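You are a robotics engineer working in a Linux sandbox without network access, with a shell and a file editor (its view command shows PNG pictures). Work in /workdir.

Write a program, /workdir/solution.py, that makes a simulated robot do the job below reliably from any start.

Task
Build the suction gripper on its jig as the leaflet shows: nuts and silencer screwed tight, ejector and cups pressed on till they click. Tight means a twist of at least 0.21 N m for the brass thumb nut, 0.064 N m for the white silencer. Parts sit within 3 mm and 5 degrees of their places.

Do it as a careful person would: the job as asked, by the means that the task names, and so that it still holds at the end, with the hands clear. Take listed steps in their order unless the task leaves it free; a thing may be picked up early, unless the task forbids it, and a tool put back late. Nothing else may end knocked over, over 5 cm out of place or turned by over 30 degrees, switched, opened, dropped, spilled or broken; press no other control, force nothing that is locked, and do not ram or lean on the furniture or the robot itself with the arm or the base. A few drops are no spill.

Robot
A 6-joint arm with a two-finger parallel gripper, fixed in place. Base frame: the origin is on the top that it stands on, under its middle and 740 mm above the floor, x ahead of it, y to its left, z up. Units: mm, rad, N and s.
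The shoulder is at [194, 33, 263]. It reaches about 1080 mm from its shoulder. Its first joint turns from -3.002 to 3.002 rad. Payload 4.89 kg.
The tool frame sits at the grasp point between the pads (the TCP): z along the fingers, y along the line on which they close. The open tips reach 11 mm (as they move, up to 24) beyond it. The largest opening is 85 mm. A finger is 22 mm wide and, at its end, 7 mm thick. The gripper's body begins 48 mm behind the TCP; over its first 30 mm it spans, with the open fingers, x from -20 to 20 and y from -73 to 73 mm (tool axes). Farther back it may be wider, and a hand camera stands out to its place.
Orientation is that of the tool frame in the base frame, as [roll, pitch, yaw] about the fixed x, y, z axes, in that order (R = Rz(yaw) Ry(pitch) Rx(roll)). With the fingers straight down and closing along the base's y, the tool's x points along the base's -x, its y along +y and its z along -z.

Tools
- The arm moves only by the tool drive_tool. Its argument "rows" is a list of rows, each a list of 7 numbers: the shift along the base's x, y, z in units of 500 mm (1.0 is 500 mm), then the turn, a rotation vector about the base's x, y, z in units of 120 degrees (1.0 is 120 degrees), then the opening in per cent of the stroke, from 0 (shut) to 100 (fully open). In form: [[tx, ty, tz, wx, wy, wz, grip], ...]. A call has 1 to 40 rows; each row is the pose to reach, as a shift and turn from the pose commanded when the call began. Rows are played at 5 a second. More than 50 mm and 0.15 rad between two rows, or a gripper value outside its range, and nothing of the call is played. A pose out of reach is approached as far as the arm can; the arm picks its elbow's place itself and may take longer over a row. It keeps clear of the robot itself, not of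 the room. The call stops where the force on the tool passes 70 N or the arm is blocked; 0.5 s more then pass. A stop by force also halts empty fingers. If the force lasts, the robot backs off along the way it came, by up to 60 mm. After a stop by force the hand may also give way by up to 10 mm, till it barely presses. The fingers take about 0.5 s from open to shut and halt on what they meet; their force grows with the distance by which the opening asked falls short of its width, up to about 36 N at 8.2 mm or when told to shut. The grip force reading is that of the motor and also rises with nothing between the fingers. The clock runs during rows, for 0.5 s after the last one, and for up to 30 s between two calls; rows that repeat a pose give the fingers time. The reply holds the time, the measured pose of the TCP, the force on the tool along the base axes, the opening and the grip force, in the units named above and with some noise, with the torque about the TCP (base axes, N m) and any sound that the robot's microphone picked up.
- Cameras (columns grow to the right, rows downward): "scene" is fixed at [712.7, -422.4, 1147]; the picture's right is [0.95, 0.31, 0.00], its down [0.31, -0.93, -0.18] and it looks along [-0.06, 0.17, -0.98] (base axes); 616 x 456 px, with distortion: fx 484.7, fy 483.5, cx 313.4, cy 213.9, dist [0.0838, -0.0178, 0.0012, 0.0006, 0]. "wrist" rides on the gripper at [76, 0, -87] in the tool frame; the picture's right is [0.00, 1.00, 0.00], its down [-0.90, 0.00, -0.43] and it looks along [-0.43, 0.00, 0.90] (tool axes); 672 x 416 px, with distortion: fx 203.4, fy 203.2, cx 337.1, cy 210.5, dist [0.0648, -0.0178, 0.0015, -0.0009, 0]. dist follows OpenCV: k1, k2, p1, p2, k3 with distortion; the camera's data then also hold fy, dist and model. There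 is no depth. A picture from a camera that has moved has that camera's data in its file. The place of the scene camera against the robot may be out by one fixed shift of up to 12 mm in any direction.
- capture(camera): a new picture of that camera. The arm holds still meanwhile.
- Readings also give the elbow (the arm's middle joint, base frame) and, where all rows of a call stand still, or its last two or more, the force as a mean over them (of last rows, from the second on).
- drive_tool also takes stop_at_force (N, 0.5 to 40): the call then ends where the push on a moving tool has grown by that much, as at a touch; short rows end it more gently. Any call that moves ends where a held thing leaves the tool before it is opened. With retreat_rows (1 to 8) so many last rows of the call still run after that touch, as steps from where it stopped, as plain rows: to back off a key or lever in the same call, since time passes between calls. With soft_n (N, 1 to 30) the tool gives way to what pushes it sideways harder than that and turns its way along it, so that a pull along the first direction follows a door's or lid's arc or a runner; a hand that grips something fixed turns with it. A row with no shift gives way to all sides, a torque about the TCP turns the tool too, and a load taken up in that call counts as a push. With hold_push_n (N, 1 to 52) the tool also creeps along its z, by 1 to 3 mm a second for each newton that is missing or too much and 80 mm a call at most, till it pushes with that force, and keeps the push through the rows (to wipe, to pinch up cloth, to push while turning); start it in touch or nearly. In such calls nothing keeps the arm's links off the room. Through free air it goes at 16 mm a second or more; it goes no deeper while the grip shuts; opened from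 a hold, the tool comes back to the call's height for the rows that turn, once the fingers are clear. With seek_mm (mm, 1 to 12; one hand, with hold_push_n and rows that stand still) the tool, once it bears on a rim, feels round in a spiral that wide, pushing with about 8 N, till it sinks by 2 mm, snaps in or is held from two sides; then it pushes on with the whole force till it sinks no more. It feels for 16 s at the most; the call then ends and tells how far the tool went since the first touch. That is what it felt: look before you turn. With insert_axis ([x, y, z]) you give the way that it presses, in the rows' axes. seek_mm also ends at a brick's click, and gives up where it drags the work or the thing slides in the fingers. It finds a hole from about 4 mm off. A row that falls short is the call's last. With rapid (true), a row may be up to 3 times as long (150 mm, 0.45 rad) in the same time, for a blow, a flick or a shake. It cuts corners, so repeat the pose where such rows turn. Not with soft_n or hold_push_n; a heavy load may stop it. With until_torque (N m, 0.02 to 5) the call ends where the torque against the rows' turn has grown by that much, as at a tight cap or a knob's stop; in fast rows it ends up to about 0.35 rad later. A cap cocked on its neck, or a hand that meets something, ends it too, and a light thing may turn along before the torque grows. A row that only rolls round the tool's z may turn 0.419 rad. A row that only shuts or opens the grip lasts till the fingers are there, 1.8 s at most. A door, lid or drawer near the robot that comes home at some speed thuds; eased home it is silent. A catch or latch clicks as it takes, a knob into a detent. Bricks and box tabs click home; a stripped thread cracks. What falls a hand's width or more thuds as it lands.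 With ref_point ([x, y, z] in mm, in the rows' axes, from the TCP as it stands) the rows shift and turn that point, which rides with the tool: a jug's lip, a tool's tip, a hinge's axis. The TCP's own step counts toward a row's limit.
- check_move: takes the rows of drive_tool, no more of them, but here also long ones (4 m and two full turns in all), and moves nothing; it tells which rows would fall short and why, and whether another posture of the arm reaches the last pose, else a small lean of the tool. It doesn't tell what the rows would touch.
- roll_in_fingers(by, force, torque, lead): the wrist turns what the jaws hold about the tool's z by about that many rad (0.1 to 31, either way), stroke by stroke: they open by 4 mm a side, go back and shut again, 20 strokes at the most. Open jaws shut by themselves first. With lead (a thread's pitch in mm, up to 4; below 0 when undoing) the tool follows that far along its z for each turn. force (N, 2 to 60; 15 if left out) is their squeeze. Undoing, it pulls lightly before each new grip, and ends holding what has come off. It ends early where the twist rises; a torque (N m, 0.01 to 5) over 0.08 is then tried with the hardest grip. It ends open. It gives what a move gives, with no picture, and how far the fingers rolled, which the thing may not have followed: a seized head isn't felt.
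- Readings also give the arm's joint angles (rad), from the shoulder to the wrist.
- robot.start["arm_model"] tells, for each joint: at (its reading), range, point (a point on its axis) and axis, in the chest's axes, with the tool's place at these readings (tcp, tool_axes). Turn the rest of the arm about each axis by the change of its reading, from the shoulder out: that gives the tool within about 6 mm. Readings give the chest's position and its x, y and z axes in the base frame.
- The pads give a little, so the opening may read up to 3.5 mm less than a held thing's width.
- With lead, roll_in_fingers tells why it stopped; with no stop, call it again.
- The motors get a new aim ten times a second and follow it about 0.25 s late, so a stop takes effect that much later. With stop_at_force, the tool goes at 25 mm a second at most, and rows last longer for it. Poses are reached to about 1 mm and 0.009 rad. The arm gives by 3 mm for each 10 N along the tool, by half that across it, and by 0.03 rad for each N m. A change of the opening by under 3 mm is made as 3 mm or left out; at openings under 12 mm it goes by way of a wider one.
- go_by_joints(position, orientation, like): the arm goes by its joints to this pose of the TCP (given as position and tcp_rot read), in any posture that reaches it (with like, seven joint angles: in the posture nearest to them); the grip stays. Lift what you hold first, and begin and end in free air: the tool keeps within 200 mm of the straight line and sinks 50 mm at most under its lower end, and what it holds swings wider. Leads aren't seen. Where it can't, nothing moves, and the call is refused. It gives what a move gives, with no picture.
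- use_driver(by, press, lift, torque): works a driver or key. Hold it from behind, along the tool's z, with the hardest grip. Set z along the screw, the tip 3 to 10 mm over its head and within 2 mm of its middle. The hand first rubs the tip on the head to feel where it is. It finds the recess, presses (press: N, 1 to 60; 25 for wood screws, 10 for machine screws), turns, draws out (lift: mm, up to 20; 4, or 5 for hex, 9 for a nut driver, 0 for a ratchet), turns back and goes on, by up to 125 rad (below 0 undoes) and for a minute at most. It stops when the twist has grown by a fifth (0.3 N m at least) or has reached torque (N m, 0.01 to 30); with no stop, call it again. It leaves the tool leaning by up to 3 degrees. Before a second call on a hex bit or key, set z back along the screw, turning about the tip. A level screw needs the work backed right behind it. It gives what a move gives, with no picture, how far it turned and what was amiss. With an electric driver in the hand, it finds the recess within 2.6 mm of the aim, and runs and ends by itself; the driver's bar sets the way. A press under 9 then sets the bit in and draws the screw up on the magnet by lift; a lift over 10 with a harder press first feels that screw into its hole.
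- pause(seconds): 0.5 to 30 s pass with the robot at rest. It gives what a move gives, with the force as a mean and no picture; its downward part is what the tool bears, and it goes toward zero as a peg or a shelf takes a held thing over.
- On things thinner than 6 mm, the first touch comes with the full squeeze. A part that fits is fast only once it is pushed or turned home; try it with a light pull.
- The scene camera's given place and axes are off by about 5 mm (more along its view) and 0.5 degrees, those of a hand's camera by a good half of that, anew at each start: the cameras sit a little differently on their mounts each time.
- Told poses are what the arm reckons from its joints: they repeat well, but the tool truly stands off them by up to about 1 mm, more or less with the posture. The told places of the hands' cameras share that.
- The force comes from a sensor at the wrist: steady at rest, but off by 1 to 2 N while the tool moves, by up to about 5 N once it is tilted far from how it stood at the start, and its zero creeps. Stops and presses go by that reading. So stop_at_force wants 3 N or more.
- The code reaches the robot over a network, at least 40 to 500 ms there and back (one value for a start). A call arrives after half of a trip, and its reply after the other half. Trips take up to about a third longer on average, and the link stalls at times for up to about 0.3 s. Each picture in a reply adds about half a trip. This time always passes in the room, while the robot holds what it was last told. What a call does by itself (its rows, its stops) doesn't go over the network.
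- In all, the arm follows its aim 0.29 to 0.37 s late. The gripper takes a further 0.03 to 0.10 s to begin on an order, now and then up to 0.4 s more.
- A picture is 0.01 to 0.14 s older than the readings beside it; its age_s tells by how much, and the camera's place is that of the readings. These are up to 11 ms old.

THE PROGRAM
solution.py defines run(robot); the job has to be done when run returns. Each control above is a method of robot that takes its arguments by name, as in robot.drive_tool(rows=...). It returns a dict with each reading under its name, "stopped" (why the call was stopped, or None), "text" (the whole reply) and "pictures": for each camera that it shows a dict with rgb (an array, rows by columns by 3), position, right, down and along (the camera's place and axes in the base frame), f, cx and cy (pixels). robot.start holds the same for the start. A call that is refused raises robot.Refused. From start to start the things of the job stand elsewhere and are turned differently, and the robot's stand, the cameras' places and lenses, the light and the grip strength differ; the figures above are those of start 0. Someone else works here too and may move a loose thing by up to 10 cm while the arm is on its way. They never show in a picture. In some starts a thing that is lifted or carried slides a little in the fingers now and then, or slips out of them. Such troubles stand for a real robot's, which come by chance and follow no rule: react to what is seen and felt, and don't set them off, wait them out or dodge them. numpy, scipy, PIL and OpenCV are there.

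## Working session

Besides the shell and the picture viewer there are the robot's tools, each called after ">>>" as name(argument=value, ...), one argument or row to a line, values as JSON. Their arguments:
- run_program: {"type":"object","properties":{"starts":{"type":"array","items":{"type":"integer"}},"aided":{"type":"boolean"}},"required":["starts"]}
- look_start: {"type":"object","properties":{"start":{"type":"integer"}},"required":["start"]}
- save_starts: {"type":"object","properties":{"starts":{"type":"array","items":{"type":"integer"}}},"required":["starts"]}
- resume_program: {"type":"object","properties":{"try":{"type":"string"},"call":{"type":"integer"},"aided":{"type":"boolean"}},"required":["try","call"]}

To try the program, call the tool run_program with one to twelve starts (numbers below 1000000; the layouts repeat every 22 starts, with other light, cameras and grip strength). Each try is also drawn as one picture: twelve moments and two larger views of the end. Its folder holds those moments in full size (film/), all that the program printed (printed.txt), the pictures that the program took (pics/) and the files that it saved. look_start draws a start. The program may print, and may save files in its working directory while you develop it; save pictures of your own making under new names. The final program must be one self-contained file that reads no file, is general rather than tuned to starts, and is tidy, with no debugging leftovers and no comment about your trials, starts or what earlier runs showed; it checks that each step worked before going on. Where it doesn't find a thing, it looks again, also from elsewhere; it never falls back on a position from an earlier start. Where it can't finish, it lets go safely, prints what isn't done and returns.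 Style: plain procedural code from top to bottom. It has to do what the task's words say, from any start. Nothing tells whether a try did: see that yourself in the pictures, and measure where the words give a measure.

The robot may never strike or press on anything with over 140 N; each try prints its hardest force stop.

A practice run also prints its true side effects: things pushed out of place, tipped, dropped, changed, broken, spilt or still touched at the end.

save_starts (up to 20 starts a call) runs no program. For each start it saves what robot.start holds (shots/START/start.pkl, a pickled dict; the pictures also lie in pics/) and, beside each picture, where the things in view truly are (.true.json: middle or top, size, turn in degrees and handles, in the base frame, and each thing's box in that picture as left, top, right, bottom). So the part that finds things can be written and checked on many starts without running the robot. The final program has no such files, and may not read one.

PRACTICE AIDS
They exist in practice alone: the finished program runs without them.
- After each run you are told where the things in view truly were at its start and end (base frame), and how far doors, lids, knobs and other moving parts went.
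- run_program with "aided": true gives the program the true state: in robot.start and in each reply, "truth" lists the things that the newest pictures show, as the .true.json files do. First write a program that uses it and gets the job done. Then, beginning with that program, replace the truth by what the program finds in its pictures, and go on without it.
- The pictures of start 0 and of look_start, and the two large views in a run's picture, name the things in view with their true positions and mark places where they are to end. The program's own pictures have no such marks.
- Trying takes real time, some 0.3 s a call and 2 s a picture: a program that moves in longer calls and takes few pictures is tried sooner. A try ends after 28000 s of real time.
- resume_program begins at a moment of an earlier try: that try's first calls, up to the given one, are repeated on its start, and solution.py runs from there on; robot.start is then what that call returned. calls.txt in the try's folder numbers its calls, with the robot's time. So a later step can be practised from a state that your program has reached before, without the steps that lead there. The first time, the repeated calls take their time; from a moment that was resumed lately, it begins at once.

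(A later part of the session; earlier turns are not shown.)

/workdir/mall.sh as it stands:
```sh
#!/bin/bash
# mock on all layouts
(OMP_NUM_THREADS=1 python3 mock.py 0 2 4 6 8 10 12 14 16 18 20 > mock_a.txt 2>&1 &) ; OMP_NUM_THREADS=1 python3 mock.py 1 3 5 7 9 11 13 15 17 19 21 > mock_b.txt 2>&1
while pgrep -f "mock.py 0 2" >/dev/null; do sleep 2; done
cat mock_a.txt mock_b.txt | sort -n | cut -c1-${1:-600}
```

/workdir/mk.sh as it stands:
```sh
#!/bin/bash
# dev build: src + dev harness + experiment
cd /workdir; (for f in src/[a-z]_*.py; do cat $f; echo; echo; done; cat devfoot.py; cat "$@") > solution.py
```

```bash
cd /workdir && cat src/f_handle.py | tail -n +331; cat devfoot.py
```

```text
    'spine': (10, 10), 'rail': (23, 23), 'nut': (9.2, 1.6), 'ejector': (10, 9),
    'silencer': (8, 3), 'sleeve': (31.5, 31.5), 'cup': (9, 8)}
PRESSED = ('ejector', 'cup')
THREADS = {'nut': (1.25, 7.5, 0.4), 'silencer': (0.9, 2.7, 0.15)}  # pitch, length, and a torque well above what counts as tight


def feel_in(kind, seat):
    """Taps the held part around its place, the likeliest spot first, until it sinks in. The seat is the tool's.

    The first tap is made beside the place, to feel how high the rim is.
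    """
    rim, sink = FITS[kind]
    span = np.arange(-4.5, 4.6, 0.25)
    spots = np.stack(np.meshgrid(span, span), -1)
    odds = (1 + (spots ** 2).sum(-1) / 1.8) ** -2
    move(shifted(seat, 6 * seat[:3, 1] + (rim + 8) * UP), stop_at_force=6) or lift(-12, 1.5, stop_at_force=3.5)
    if W['tool'][2, 3] - seat[2, 3] > rim + 6:
        raise Trouble(f'the {kind} meets something above its place')
    level = W['tool'][2, 3] if W['tool'][2, 3] - seat[2, 3] > rim - 3 else seat[2, 3] + rim
    for tap in range(26):
        spot = spots.reshape(-1, 2)[np.argmax(cv2.GaussianBlur(odds, (0, 0), 1.9))]
        out, above = shifted(W['aim'], (level + 2.5 - W['aim'][2, 3]) * UP), shifted(seat, np.r_[spot, level + 2.5 - seat[2, 3]])
        down = straight(above, shifted(above, -(sink + 5) * UP), 1.5)
        drive(straight(W['aim'], out, 4.0) + [out, above, above] + down, stop_at_force=3.5)
        if 1.5 < level - W['tool'][2, 3] < sink - 1:
            lift(down[-1][2, 3] - W['aim'][2, 3], 2.0, stop_at_force=10)
        elif kind == 'cup' and level - W['tool'][2, 3] < 1.5 and tap % 8 == 0:
            drive([W['aim']] * 3, hold_push_n=10, seek_mm=3.5)
            W['aim'] = W['tool']
        sunk, off = level - W['tool'][2, 3], np.linalg.norm(spots - W['tool'][:2, 3] + seat[:2, 3], axis=-1)
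        if sunk > max(0.6 * sink, sink - 2.2):
            return
        odds *= (1 - 0.85 * np.exp(-(off / 0.6) ** 4)) * np.where((sunk > 3) & (off > 2.2), 0.1, 1)
    raise Trouble(f'the {kind} does not go in')


def press(kind, clicks):
    """Pushes down, giving way to the sides, until one more click has been heard."""
    lift(-16, 1.2, stop_at_force=28)
    for _ in range(9):
        force = W['reply']['force'] - W['free']
        if W['heard'].count('snap') == clicks and force[2] < 40:
            move(shifted(W['aim'], 0.2 * force * (1, 1, 0) - 2 * UP))
    ease_off()
    if W['heard'].count('snap') == clicks:
        raise Trouble(f'the {kind} did not click')


def press_again(thing):
    """Pushes a part that may have come unlatched home again, with the finger tips on its top."""
    opening = 36 if thing['kind'] == 'ejector' else 0
    top = apply(thing['pose'], (0, 0, 2 * SHAPES[thing['kind']]['half'][2] + tip_reach(opening) + 15))
    tools = [frame(top, tool_axes(yaw_of(thing['pose']) + side * np.pi / 2)) for side in BOTH]
    travel(shifted(min(tools, key=wrist_cost), HOVER * UP), opening)
    lift(-HOVER)
    lift(-30, 1.5, stop_at_force=28)
    lift(HOVER)
    return True


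def roll(by, **options):
    reply = note_reply(W['robot'].roll_in_fingers(by=by, **options))
    W['aim'], W['grip'] = W['tool'], W['opening']
    return abs(reply.get('fingers rolled', 0)), 'rose to the torque' in (reply['stopped'] or '')


def screw(thing, pose):
    """Turns the held part in until the twist has twice risen to its torque. One that jams early is taken off again.

    The first turn is made without letting go, so that the thread has caught before the fingers open.
    """
    (pitch, length, torque), stops = THREADS[thing['kind']], 0
    depth = max(0.0, length + pose[2, 3] - (W['tool'] @ W['in_hand'])[2, 3] - 1)
    steps = int(np.clip((JOINT_HIGH[5] - W['reply']['joint angles'][-1]) / 0.14, 1, 9))
    drive([W['aim'] @ flat(0, 0, 0, 0.14 * (k + 1)) for k in range(steps)], hold_push_n=4, until_torque=torque)
    thing['pose'], W['held'] = W['tool'] @ W['in_hand'], None
    for _ in range(7):
        rolled, tight = roll(25, lead=pitch, torque=torque)
        depth, stops = depth + rolled * pitch / (2 * np.pi), stops + tight
        if stops == 2 or depth > length + 6:
            break
    if stops == 2 and depth > 0.6 * length:
        return depth
    for _ in range(3 * (stops == 2)):
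        roll(-20, lead=-pitch, torque=2 * torque)
        if holding():
            W.update(held=thing, grip=0)
            break
    raise Trouble(f"the {thing['kind']} does not screw in")


def bring_in(base, goal):
    """Brings the held part to its goal on the base, or on the jig, and sinks it in. Gives the pose that it is to have."""
    thing, kind = W['held'], W['held']['kind']
    pose = best_seat(kind, goal, thing, W['in_hand'], W['width'])
    travel(shifted(pose @ inverse(W['in_hand']), (FITS[kind][0] + 30) * UP))
    view = look()
    measure_in_hand(view)
    if not well_held(kind, W['width']) or tilt_of(W['tool'] @ W['in_hand']) > 0.3:
        raise Trouble(f'the {kind} has slid in the fingers')
    if base:
        others = scenery(base) + [(SHAPES[kind], W['tool'] @ W['in_hand'])]
        seen, share = fit(SHAPES[base['kind']], base['pose'], [view], (2, 2, 0.02, 0.0005, 0.0005, 0.02), others, (3,) + FINE)
        if share > 0.3:
            pose, base['pose'] = seen @ inverse(base['pose']) @ pose, seen
    feel_in(kind, pose @ inverse(W['in_hand']))
    return pose


def make_fast(pose, clicks):
    """Presses, screws or just leaves the held part where it has sunk in, and sees that it stays there."""
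    thing, kind = W['held'], W['held']['kind']
    if kind in PRESSED:
        press(kind, clicks)
    ease_off()
    if kind in THREADS:
        screw(thing, pose)
    else:
        let_go()
    lift(HOVER)
    view, others = look(), scenery(thing)
    seen, _ = fit(SHAPES[kind], pose, [view], (2, 2, 0.02, 0.0005, 0.0005, 0.02), others, FINE)
    if colour_at(kind, seen, view, others) < 0.08 and colour_at(kind, pose, look_at(pose[:3, 3], 190, [view]), others) < 0.08:
        raise Trouble(f'the {kind} is not in its place')
    W['handled'] = None
    thing.update(pose=seen, placed=True)
    return thing


def left_at(kind, goal):
    """A part that the hand has lost right over its goal, sunk in or still on the rim, or None."""
    form, views = SHAPES[kind], look_around(apply(goal, SHAPES[kind]['middle']), 190, 2)
    others = fixtures() + [(SHAPES[t['kind']], t['pose']) for t in W['things'] if t['placed']]
    for view in views:
        view['sight'] = clear_sight(view, others, goal[2, 3] + form['half'][2])
    fits = [fit(form, shifted(goal, rise * UP), views, (1, 1, 2, 0.002, 0.002, 0.01), others, FINE) for rise in np.arange(0, FITS[kind][0] + 2, 3)]
    thing = dict(max((rated(kind, *found, views) for found in fits), key=lambda t: t['score']), high=True)
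    if thing['score'] < 0.2 or thing['share'] < 0.4:
        scan(views, flat(*goal[:2, 3]), (70, 70), kind)
        return None
    W['things'] = [t for t in W['things'] if t['placed'] or not overlap(t, thing)] + [thing]
    return thing


# ---------------------------------------------------------------- the job

def recover(trouble):
    """Gets the hand free and empty after a step that failed, looks for a part that was lost, and makes room if that was lacking."""
    if not holding():
        W['held'] = None
    if W['held'] is None:
        forget(W['handled'])
        set_grip(max(W['grip'], W['opening'], W['width'] + 6))
    place = W['tool'][:3, 3] * (1, 1, 0)
    if gap(apply(W['tool'], hand_points(W['opening'])), room(), enough=20.0) < 20 or W['tool'][2, 3] < 70 or on_jig(place, 0):
        lift(HOVER, 10)
    if W['held'] is not None:
        set_aside()
    elif W['handled'] is not None:
        scan(look_around(place, 280, 3), flat(*place[:2]), (220, 220), W['handled']['kind'])
        W['handled'] = None
    if isinstance(trouble, NoRoom) and 'leaflet' in W and 'leaflet_home' not in W and W['spots']:
        make_room()


def until_done(step, *arguments):
    """Repeats a step, recovering from what goes wrong in it, until it gives a result."""
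    trouble, failures = None, 0
    for _ in range(40):
        try:
            if trouble is not None:
                recover(trouble)
            trouble = None
            result = step(*arguments)
            if result:
                return result
        except (Trouble, ValueError, W['robot'].Refused) as failure:
            trouble, failures = failure, failures + (4 if isinstance(failure, Missing) else 1)
            print(f'Trying again: {trouble}.')
            if failures > 11:
                break
    raise Trouble(str(trouble or 'a step makes no headway'))


def in_the_way(thing):
    return thing['score'] > 0.25 and on_jig(middle_of(thing), 5)


def awkward(thing):
    """Whether the part lies on the jig, or can be moved now from where the growing gripper might bar the hand or the arm."""
    return in_the_way(thing) or best_grip(thing, final=thing['kind'] in ROUND, later=True) is None and grip_to_move(thing) is not None


def lay_out(badly_placed):
    """Stands one badly placed part in the open. True once there is none left that is worth another try."""
    for thing in sorted(loose(), key=lambda t: -t['score']):
        if thing['score'] > 0.2 and sum(np.linalg.norm(middle_of(thing) - place) < 20 for place in W['cleared']) < 3 and badly_placed(thing):
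            W['cleared'].append(middle_of(thing))
            thing = inspect(thing)
            if thing and badly_placed(thing):
                move_aside(thing)
            return False
    return True


def mount(kind, base, offset):
    """Fits a part of this kind and gives it back. Gives nothing where a part first had to be set elsewhere."""
    goal, (rim, sink) = (base['pose'] if base else W['jig']) @ offset, FITS[kind]
    thing = left_at(kind, goal) if W['begun'] is offset else None
    sunk = thing is not None and thing['pose'][2, 3] < goal[2, 3] + rim - sink + 3
    if sunk and kind not in PRESSED and kind not in THREADS:
        thing.update(pose=shifted(thing['pose'], (goal[2, 3] - thing['pose'][2, 3]) * UP), placed=True)
        return thing
    if thing is None:
        if not lay_out(in_the_way):
            return None
        width, height, depth = GRIPS[kind]
        best_seat(kind, goal, None, inverse(frame((height + tip_reach(width) - depth) * UP, tool_axes(0))), width)
        thing = locate(kind)
    grip, clicks = best_grip(thing, final=True), W['heard'].count('snap')
    if grip is None:
        return move_aside(thing)
    if sunk:
        grasp(thing, *grip)
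        return make_fast(shifted(thing['pose'], (goal[2, 3] - thing['pose'][2, 3]) * UP), clicks)
    pick(thing, *grip)
    W['begun'] = offset
    return make_fast(bring_in(base, goal), clicks)


def look_over():
    """Looks at the finished gripper and strikes out the outer parts that are plainly not in their places."""
    views = look_around(apply(W['jig'], (0, 0, 80)), 300, 2)
    for thing in W['things']:
        if thing['placed'] and thing['kind'] not in LONG:
            for view in views:
                view['sight'] = clear_sight(view, scenery(thing), middle_of(thing)[2])
            colour, seen, _ = colour_match(thing['kind'], thing['pose'], views)
            thing['placed'] = seen < 0.3 or colour > 0.05


def build():
    survey(330, until_done(find_bench))
    if leaflet_in_way() and make_room():
        survey(330)
    until_done(lay_out, awkward)
    spine = until_done(mount, 'spine', None, flat(0, 0, 40))
    rails = [until_done(mount, 'rail', spine, flat(95 * side, 0, 16, np.pi / 2)) for side in BOTH]
    for side in BOTH:
        until_done(mount, 'nut', spine, flat(95 * side, 0, 30))
    ejector = until_done(mount, 'ejector', spine, flat(0, 0, 16))
    until_done(mount, 'silencer', ejector, flat(0, 0, 18))
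    for (kind, height), rail, end in product((('sleeve', 14), ('cup', 36)), rails, BOTH):
        until_done(mount, kind, rail, flat(80 * end, 0, height))
    for thing in W['things']:
        if 'pop' in W['heard'] and thing['placed'] and thing['kind'] in PRESSED:
            until_done(press_again, thing)
    look_over()


def tidy_up():
    if W['held'] is not None:
        recover(None)
    if 'leaflet_home' in W:
        until_done(carry_leaflet, W['leaflet_home'])
    travel(raised(W['aim'], 330), 85)


def run(robot):
    W.clear()
    W.update(robot=robot, eye=np.eye(4), things=[], spots=[], misses=[], cleared=[], held=None, handled=None, begun=None,
             grip=85.0, width=0.0, heard='')
    note_reply(robot.start)
    W.update(aim=W['tool'], mount=inverse(W['tool']) @ make_view(robot.start['pictures']['wrist'])['told'])
    for stage in (build, tidy_up):
        try:
            stage()
        except (Trouble, ValueError, robot.Refused) as trouble:
            print(f'Giving up: {trouble}.')
    missing = {kind: count - sum(t['placed'] for t in W['things'] if t['kind'] == kind) for kind, count in COUNTS.items()}
    missing = ', '.join(f'{count} x {kind}' for kind, count in missing.items() if count)
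    print(f'Not fitted: {missing}.' if missing else 'The gripper is built.')


# ================= dev harness
import pickle, time, traceback, os
np.set_printoptions(suppress=True, precision=2, linewidth=200)
def pp(T): return f"{T[:3,3].round(1)} y{np.degrees(yaw_of(T)):.1f} ax{T[:3,2].round(2)}"
_print=print; _log=[]
def log(*a):
    if not _log: _log.append(open('log.txt','w'))
    _print(*a,file=_log[0],flush=True)
def print(*a): log('!!',*a); _print(*a)
class Spy:
    def __init__(s, robot, n=0): s.r=robot; s.n=n; s.start=robot.start; s.Refused=robot.Refused; s.truth=robot.start.get('truth'); s.clock=0
    def __getattr__(s, name):
        def call(**kw):
            r=getattr(s.r,name)(**kw); s.n+=1; s.clock=r.get('clock',s.clock)
            if name=='capture':
                s.truth=r.get('truth')
                P=dict(r['pictures'][kw['camera']]); P['tcp']=W['tool'][:3,3]; P['R']=W['tool'][:3,:3]; P['w']=W['opening']; P['truth']=s.truth; P['camera']=kw['camera']
                P['rgb']=cv2.imencode('.png',np.asarray(P['rgb'],np.uint8))[1]
                P['state']={k:v for k,v in W.items() if k in('jig','board','leaflet','eye','things','held','in_hand','tone','mount')}
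                pickle.dump(P,open(f'v{s.n:04d}.pkl','wb'))
                log(f'      #{s.n} capture')
            elif name=='check_move':
                if 'every row' not in r['text']: log(f"      #{s.n} check {len(kw['rows'])}",r['text'][:150])
            elif 'position' in r:
                o={k:v for k,v in kw.items() if k!='rows'}
                extra=[l.replace('the force on the tool changed by as much as was asked','FORCE').split('; the commanded pose')[0][:300] for l in r['text'].split('\n') if l.split(':')[0] not in('clock','position','tcp_rot','force','torque','grip_width','finger_force','joint angles','elbow','chest position','chest axes','truth','mean force',"joints allow a turn about the tool's z of")]
                log(f"      #{s.n} {name[:5]} {len(kw.get('rows',[]))} {list(o.values()) or ''} t{r['clock']} p{r['position']} F{r['force']} w{r['grip_width']}/{r['finger_force']}",*extra)
            return r
        return call
def tell(kind,pose):
    m=apply(pose,SHAPES[kind]['middle']); c=[t for t in W['robot'].truth or [] if t['name'].endswith(kind) and np.linalg.norm(t['centre']-m)<40]
    if not c: return ''
    t=min(c,key=lambda t:np.linalg.norm(t['centre']-m)); return f"err{(m-t['centre']).round(1)} T{t['tilt']}"
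def desc(t): return f"{t['kind']}{middle_of(t).round().astype(int)} T{np.degrees(tilt_of(t['pose'])):.0f} {t['score']:.2f}={t['colour']:.2f}*{t['share']:.2f} {tell(t['kind'],t['pose'])}"
def wrap(name,before=None,after=None):
    f=globals()[name]
    def g(*a,**k):
        b=before and before(*a,**k)
        if isinstance(b,str): log(b)
        r=f(*a,**k)
        if after: log(after(r,b,*a,**k))
        return r
    globals()[name]=g
def _ck(step,*a):
    if step.__name__ in('mount','lay_out'):
        S={k:v for k,v in W.items() if k!='robot'}; S['_n']=W['robot'].n; pickle.dump(S,open(f"ck_{W['robot'].n}.pkl",'wb'))
    return f"== {step.__name__} {a[0] if a and isinstance(a[0],str) else ''} call {W['robot'].n} t{W['robot'].clock} real {time.time()-_t0:.0f}"
_t0=time.time()
wrap('until_done',_ck)
wrap('scan',lambda *a:list(W['things']),lambda r,b,*a:'  scan: '+' | '.join(desc(t) for t in W['things'] if not any(t is x for x in b)))
wrap('calibrate',None,lambda r,b,v:f"  calibrate {r} {pp(W['jig'])} eye {W['eye'][:3,3]} {turn_of(W['eye'][:3,:3])*100}")
wrap('fit_leaflet',lambda v:W['leaflet'],lambda r,b,v:f"  leaflet {r} {pp(b)} -> {pp(W['leaflet'])}")
wrap('grasp',lambda t,tool,w,o:f"  pick {desc(t)} tool {pp(tool)} open {o:.0f}",lambda r,b,t,*a:f"  picked w{W['opening']} in_hand {pp(W['in_hand'])}")
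wrap('measure_in_hand',lambda v:W['in_hand'],lambda r,b,v:f"  in_hand moved {(W['in_hand'][:3,3]-b[:3,3]).round(1)} {np.degrees(turn_of(W['in_hand'][:3,:3]@b[:3,:3].T)).round(1)} {tell(W['held']['kind'],W['tool']@W['in_hand'])}")
wrap('feel_in',lambda k,seat:(W['robot'].n,log('  feel',k,pp(seat))),lambda r,b,k,seat:f"  in after {W['robot'].n-b[0]} calls at {(W['tool'][:3,3]-seat[:3,3]).round(1)}")
wrap('screw',None,lambda r,b,*a:f"  screwed {r:.1f}")
wrap('left_at',None,lambda r,b,k,g:f"  left_at {k} {r and desc(r)} {r and (inverse(g)@r['pose'])[:3,3]}")
wrap('colour_at',None,lambda r,b,k,p,*a:f"  colour {k} {r:.2f} {pp(p)} {tell(k,p)}")
wrap('let_go',lambda:f"  let go {W['held']['kind']} {pp(W['tool']@W['in_hand'])} tool ax {W['tool'][:3,2]}")
_run=run
def run(robot):
    try: _run(Spy(robot))
    except BaseException: log(traceback.format_exc()); raise
    log('real',time.time()-_t0)
def restore(robot, ck):
    S=pickle.loads(ck); n=S.pop('_n'); W.clear(); W.update(S); [W.setdefault(k,v) for k,v in dict(misses=[],cleared=[],handled=None,begun=None).items()]; [t.setdefault('high',False) for t in W['things']]; W['robot']=Spy(robot,n); note_reply(robot.start)

_cm=colour_match; _lo=look_over
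def look_over():
    def cm(kind,pose,views,*a):
        r=_cm(kind,pose,views,*a); log(f'  over {kind} {r[0]:.2f} seen {r[1]:.2f}'); return r
    globals()['colour_match']=cm
    try: _lo()
    finally: globals()['colour_match']=_cm
wrap('best_drag',None,lambda r,b,t:f"  drag {desc(t)} "+(f"{pp(r[0])} by {(r[1]-r[0])[:3,3].round()}" if r else 'None'))
```

```bash
cd /workdir && ./mk.sh /dev/null && python3 -m pyflakes solution.py 2>&1 | head; timeout 560 ./mall.sh 200
```

```text
python3.13: No module named pyflakes
                                                                                                                          ~~~^^^^
                                                                                                                          ~~~^^^^
                      ~~~~~~~~~~~~^^^^^^^^^^^^^^^^^^^^^^^^^^^^^^^^^^^^^
                      ~~~~~~~~~~~~^^^^^^^^^^^^^^^^^^^^^^^^^^^^^^^^^^^^^
                    ~~~~~~^^^^^^
                    ~~~~~~^^^^^^
    colour, seen, _ = colour_match(thing['kind'], thing['pose'], views)
    colour, seen, _ = colour_match(thing['kind'], thing['pose'], views)
    colour, sight = layers(view)[kind][top:bottom, left:right], view['sight'][top:bottom, left:right]
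    colour, sight = layers(view)[kind][top:bottom, left:right], view['sight'][top:bottom, left:right]
    cv2.fillConvexPoly(im,cv2.convexHull(np.int32(P[P[:,0]>-90])),0); return {'bench':im}
    cv2.fillConvexPoly(im,cv2.convexHull(np.int32(P[P[:,0]>-90])),0); return {'bench':im}
    look_over()
    look_over()
    rb=R(n); t=time.time(); G['print']=lambda *a:rb.ev.append('['+' '.join(map(str,a)).replace('Trying again: ','')+']'); run(rb)
    rb=R(n); t=time.time(); G['print']=lambda *a:rb.ev.append('['+' '.join(map(str,a)).replace('Trying again: ','')+']'); run(rb)
    stage()
    stage()
    ~~~~~^^
    ~~~~~^^
    ~~~~~~~~~^^
    ~~~~~~~~~^^
    ~~~~~~~~~~~~~~~~~~^^^^^^^^^^^^^^^^^^^^^^^^^^^^^^^^^^^^^^^^^^^^^^
    ~~~~~~~~~~~~~~~~~~^^^^^^^^^^^^^^^^^^^^^^^^^^^^^^^^^^^^^^^^^^^^^^
  File "/workdir/mock.py", line 91, in m_layers
  File "/workdir/mock.py", line 91, in m_layers
  File "/workdir/mock.py", line 95, in <module>
  File "/workdir/mock.py", line 95, in <module>
  File "/workdir/src/d_parts.py", line 59, in colour_match
  File "/workdir/src/d_parts.py", line 59, in colour_match
  File "/workdir/src/f_handle.py", line 568, in look_over
  File "/workdir/src/f_handle.py", line 568, in look_over
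  File "/workdir/src/f_handle.py", line 588, in build
  File "/workdir/src/f_handle.py", line 588, in build
  File "/workdir/src/f_handle.py", line 607, in run
  File "/workdir/src/f_handle.py", line 607, in run
Traceback (most recent call last):
Traceback (most recent call last):
cv2.error: OpenCV(4.12.0) /io/opencv/modules/imgproc/src/drawing.cpp:2404: error: (-215:Assertion failed) points.checkVector(2, CV_32S) >= 0 in function 'fillConvexPoly'
cv2.error: OpenCV(4.12.0) /io/opencv/modules/imgproc/src/drawing.cpp:2404: error: (-215:Assertion failed) points.checkVector(2, CV_32S) >= 0 in function 'fillConvexPoly'
```

```bash
cd /workdir && sed -n 84,100p mock.py | cut -c1-260
```

```text
    return shifted(pose,middle_of(t)-apply(pose,form['middle'])+np.r_[rng.normal(0,.4,2),0]),.7
def m_scan(views,centre,reach,astray=None):
    within=lambda t:(np.abs(apply(inverse(centre),middle_of(t))[:2])<reach).all()
    new=[dict(kind=t['kind'],pose=t['pose'],score=rng.uniform(.5,.7),placed=False,high=False) for t in rb.things if within(t) and not t.get('fixed') and t is not rb.held]
    W['things']=[t for t in W['things'] if t['placed'] or t is W['held'] or not within(t)]+new; return new
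def m_layers(view):
    im=np.ones(view['image'].shape[:2],np.float32); P=project(view,apply(rb.jig,list(product((560,760),(230,430),(0,90)))))
    cv2.fillConvexPoly(im,cv2.convexHull(np.int32(P[P[:,0]>-90])),0); return {'bench':im}
G.update(left_at=lambda k,g:None,fit=m_fit,scan=m_scan,colour_at=lambda k,p,v,o:0.7*bool(near(k,p)),find_jig=lambda v:(rb.jig,1),search=lambda *a:(rb.jig,1),find_board=lambda v:(rb.board,1),find_leaflet=lambda v:(rb.leaf,1),calibrate=lambda v:True,note_bench_t
if __name__=='__main__':
  for n in map(int,sys.argv[1:]):
    rb=R(n); t=time.time(); G['print']=lambda *a:rb.ev.append('['+' '.join(map(str,a)).replace('Trying again: ','')+']'); run(rb)
    print(n,'%.0fs'%(time.time()-t),rb.calls,rb.checks,rb.pics,rb.rows,rb.hit or '',*rb.ev,flush=True)
```

```bash
cd /workdir && sed -i "s/^if __name__=='__main__':/G['look_over']=lambda:None\nif __name__=='__main__':/" mock.py && timeout 570 ./mall.sh 200
```

```text
(no output)
```

```bash
cd /workdir && cat mock_a.txt mock_b.txt | sort -n | cut -c1-220; pgrep -fa mock.py
```

```text
0 69s 433 258 110 2249  silencer(797 T90 L34->T0 L56) nut(646 T16 L20->T0 L13) sleeve(1005 T0 L23->T0 L23) rail(267 T0 L11->T0 L11) ejector(180 T0 L34->T0 L34) [The gripper is built.]
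1 64s 477 319 127 2528  leaflet->[284. 223.] cup(972 T0 L11->T0 L11) nut(538 T0 L0->T0 L0) silencer(752 T90 L34->T0 L56) sleeve(584 T0 L0->T0 L0) sleeve(1043 T0 L34->T0 L34) leaflet->[-36. 223.] [The gripper is built.]
2 97s 472 293 118 2382  silencer(652 T90 L0->T90 L0) nut(875 T47 L0->T0 L47) cup(1044 T0 L34->T0 L34) silencer(919 T90 L34->T0 L56) nut(939 T0 L11->T0 L11) sleeve(960 T0 L11->T0 L11) rail(268 T0 L11->T0 L11) [The gripper
3 95s 520 348 139 2743  leaflet->[197. 172.] silencer(884 T90 L0->T90 L0) sleeve(955 T0 L11->T0 L11) sleeve(569 T0 L0->T0 L0) silencer(901 T90 L34->T0 L56) sleeve(495 T0 L34->T0 L34) cup(1001 T0 L23->T0 L23) rail(282 T0 
4 85s 513 329 135 2598  leaflet->[240. 220.] sleeve(978 T0 L23->T0 L23) cup(666 T0 L0->T0 L0) silencer(792 T90 L34->T0 L56) cup(949 T0 L11->T0 L11) nut(592 T0 L0->T0 L0) sleeve(672 T0 L0->T0 L0) sleeve(508 T0 L0->T0 L0) 
5 102s 433 271 114 2176 {'range'} silencer(829 T90 L34->T0 L56) sleeve(629 T0 L0->T0 L0) cup(988 T0 L23->T0 L23) spine(282 T0 L11->T0 L11) rail(215 T0 L34->T0 L34) ejector(124 T0 L46->T0 L46) [The gripper is built.]
6 77s 467 279 118 2373  sleeve(945 T0 L34->T0 L34) nut(537 T0 L0->T0 L0) silencer(864 T90 L0->T90 L0) sleeve(915 T0 L11->T0 L11) silencer(853 T90 L34->T0 L56) rail(268 T0 L11->T0 L11) rail(189 T0 L34->T0 L34) [The grippe
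7 110s 484 316 126 2495  cup(605 T0 L0->T0 L0) silencer(1019 T90 L46->T0 L44) cup(982 T0 L23->T0 L23) cup(734 T152 L0->T90 L62) sleeve(737 T90 L11->T90 L11) cup(225 T54 L34->T0 L19) sleeve(729 T90 L46->T0 L44) rail(279 T
8 141s 417 259 110 2139  nut(898 T0 L23->T0 L23) silencer(973 T90 L46->T0 L44) cup(582 T0 L0->T0 L0) cup(938 T0 L23->T0 L23) rail(272 T0 L11->T0 L11) [The gripper is built.]
9 78s 532 346 135 2749  leaflet->[304. 218.] silencer(622 T90 L34->T0 L56) sleeve(662 T0 L0->T0 L0) nut(649 T0 L0->T0 L0) sleeve(1041 T0 L34->T0 L34) sleeve(1003 T0 L23->T0 L23) cup(948 T0 L11->T0 L11) cup(742 T0 L0->T0 
10 84s 450 299 118 2321  silencer(638 T90 L0->T90 L0) sleeve(1032 T90 L34->T90 L34) silencer(785 T90 L34->T0 L56) sleeve(417 T90 L46->T0 L44) sleeve(888 T90 L34->T0 L56) rail(278 T0 L11->T0 L11) ejector(188 T0 L23->T0 L2
11 113s 449 283 114 2339  silencer(667 T90 L0->T90 L0) nut(555 T0 L0->T0 L0) silencer(479 T90 L46->T0 L44) nut(479 T0 L0->T0 L0) sleeve(949 T0 L11->T0 L11) ejector(355 T0 L11->T0 L11) [The gripper is built.]
```

```bash
cd /workdir && pkill -f mock.py; ./mk.sh /dev/null && python3 -c "import ast;ast.parse(open('solution.py').read())"
```

```text
(no output)
```

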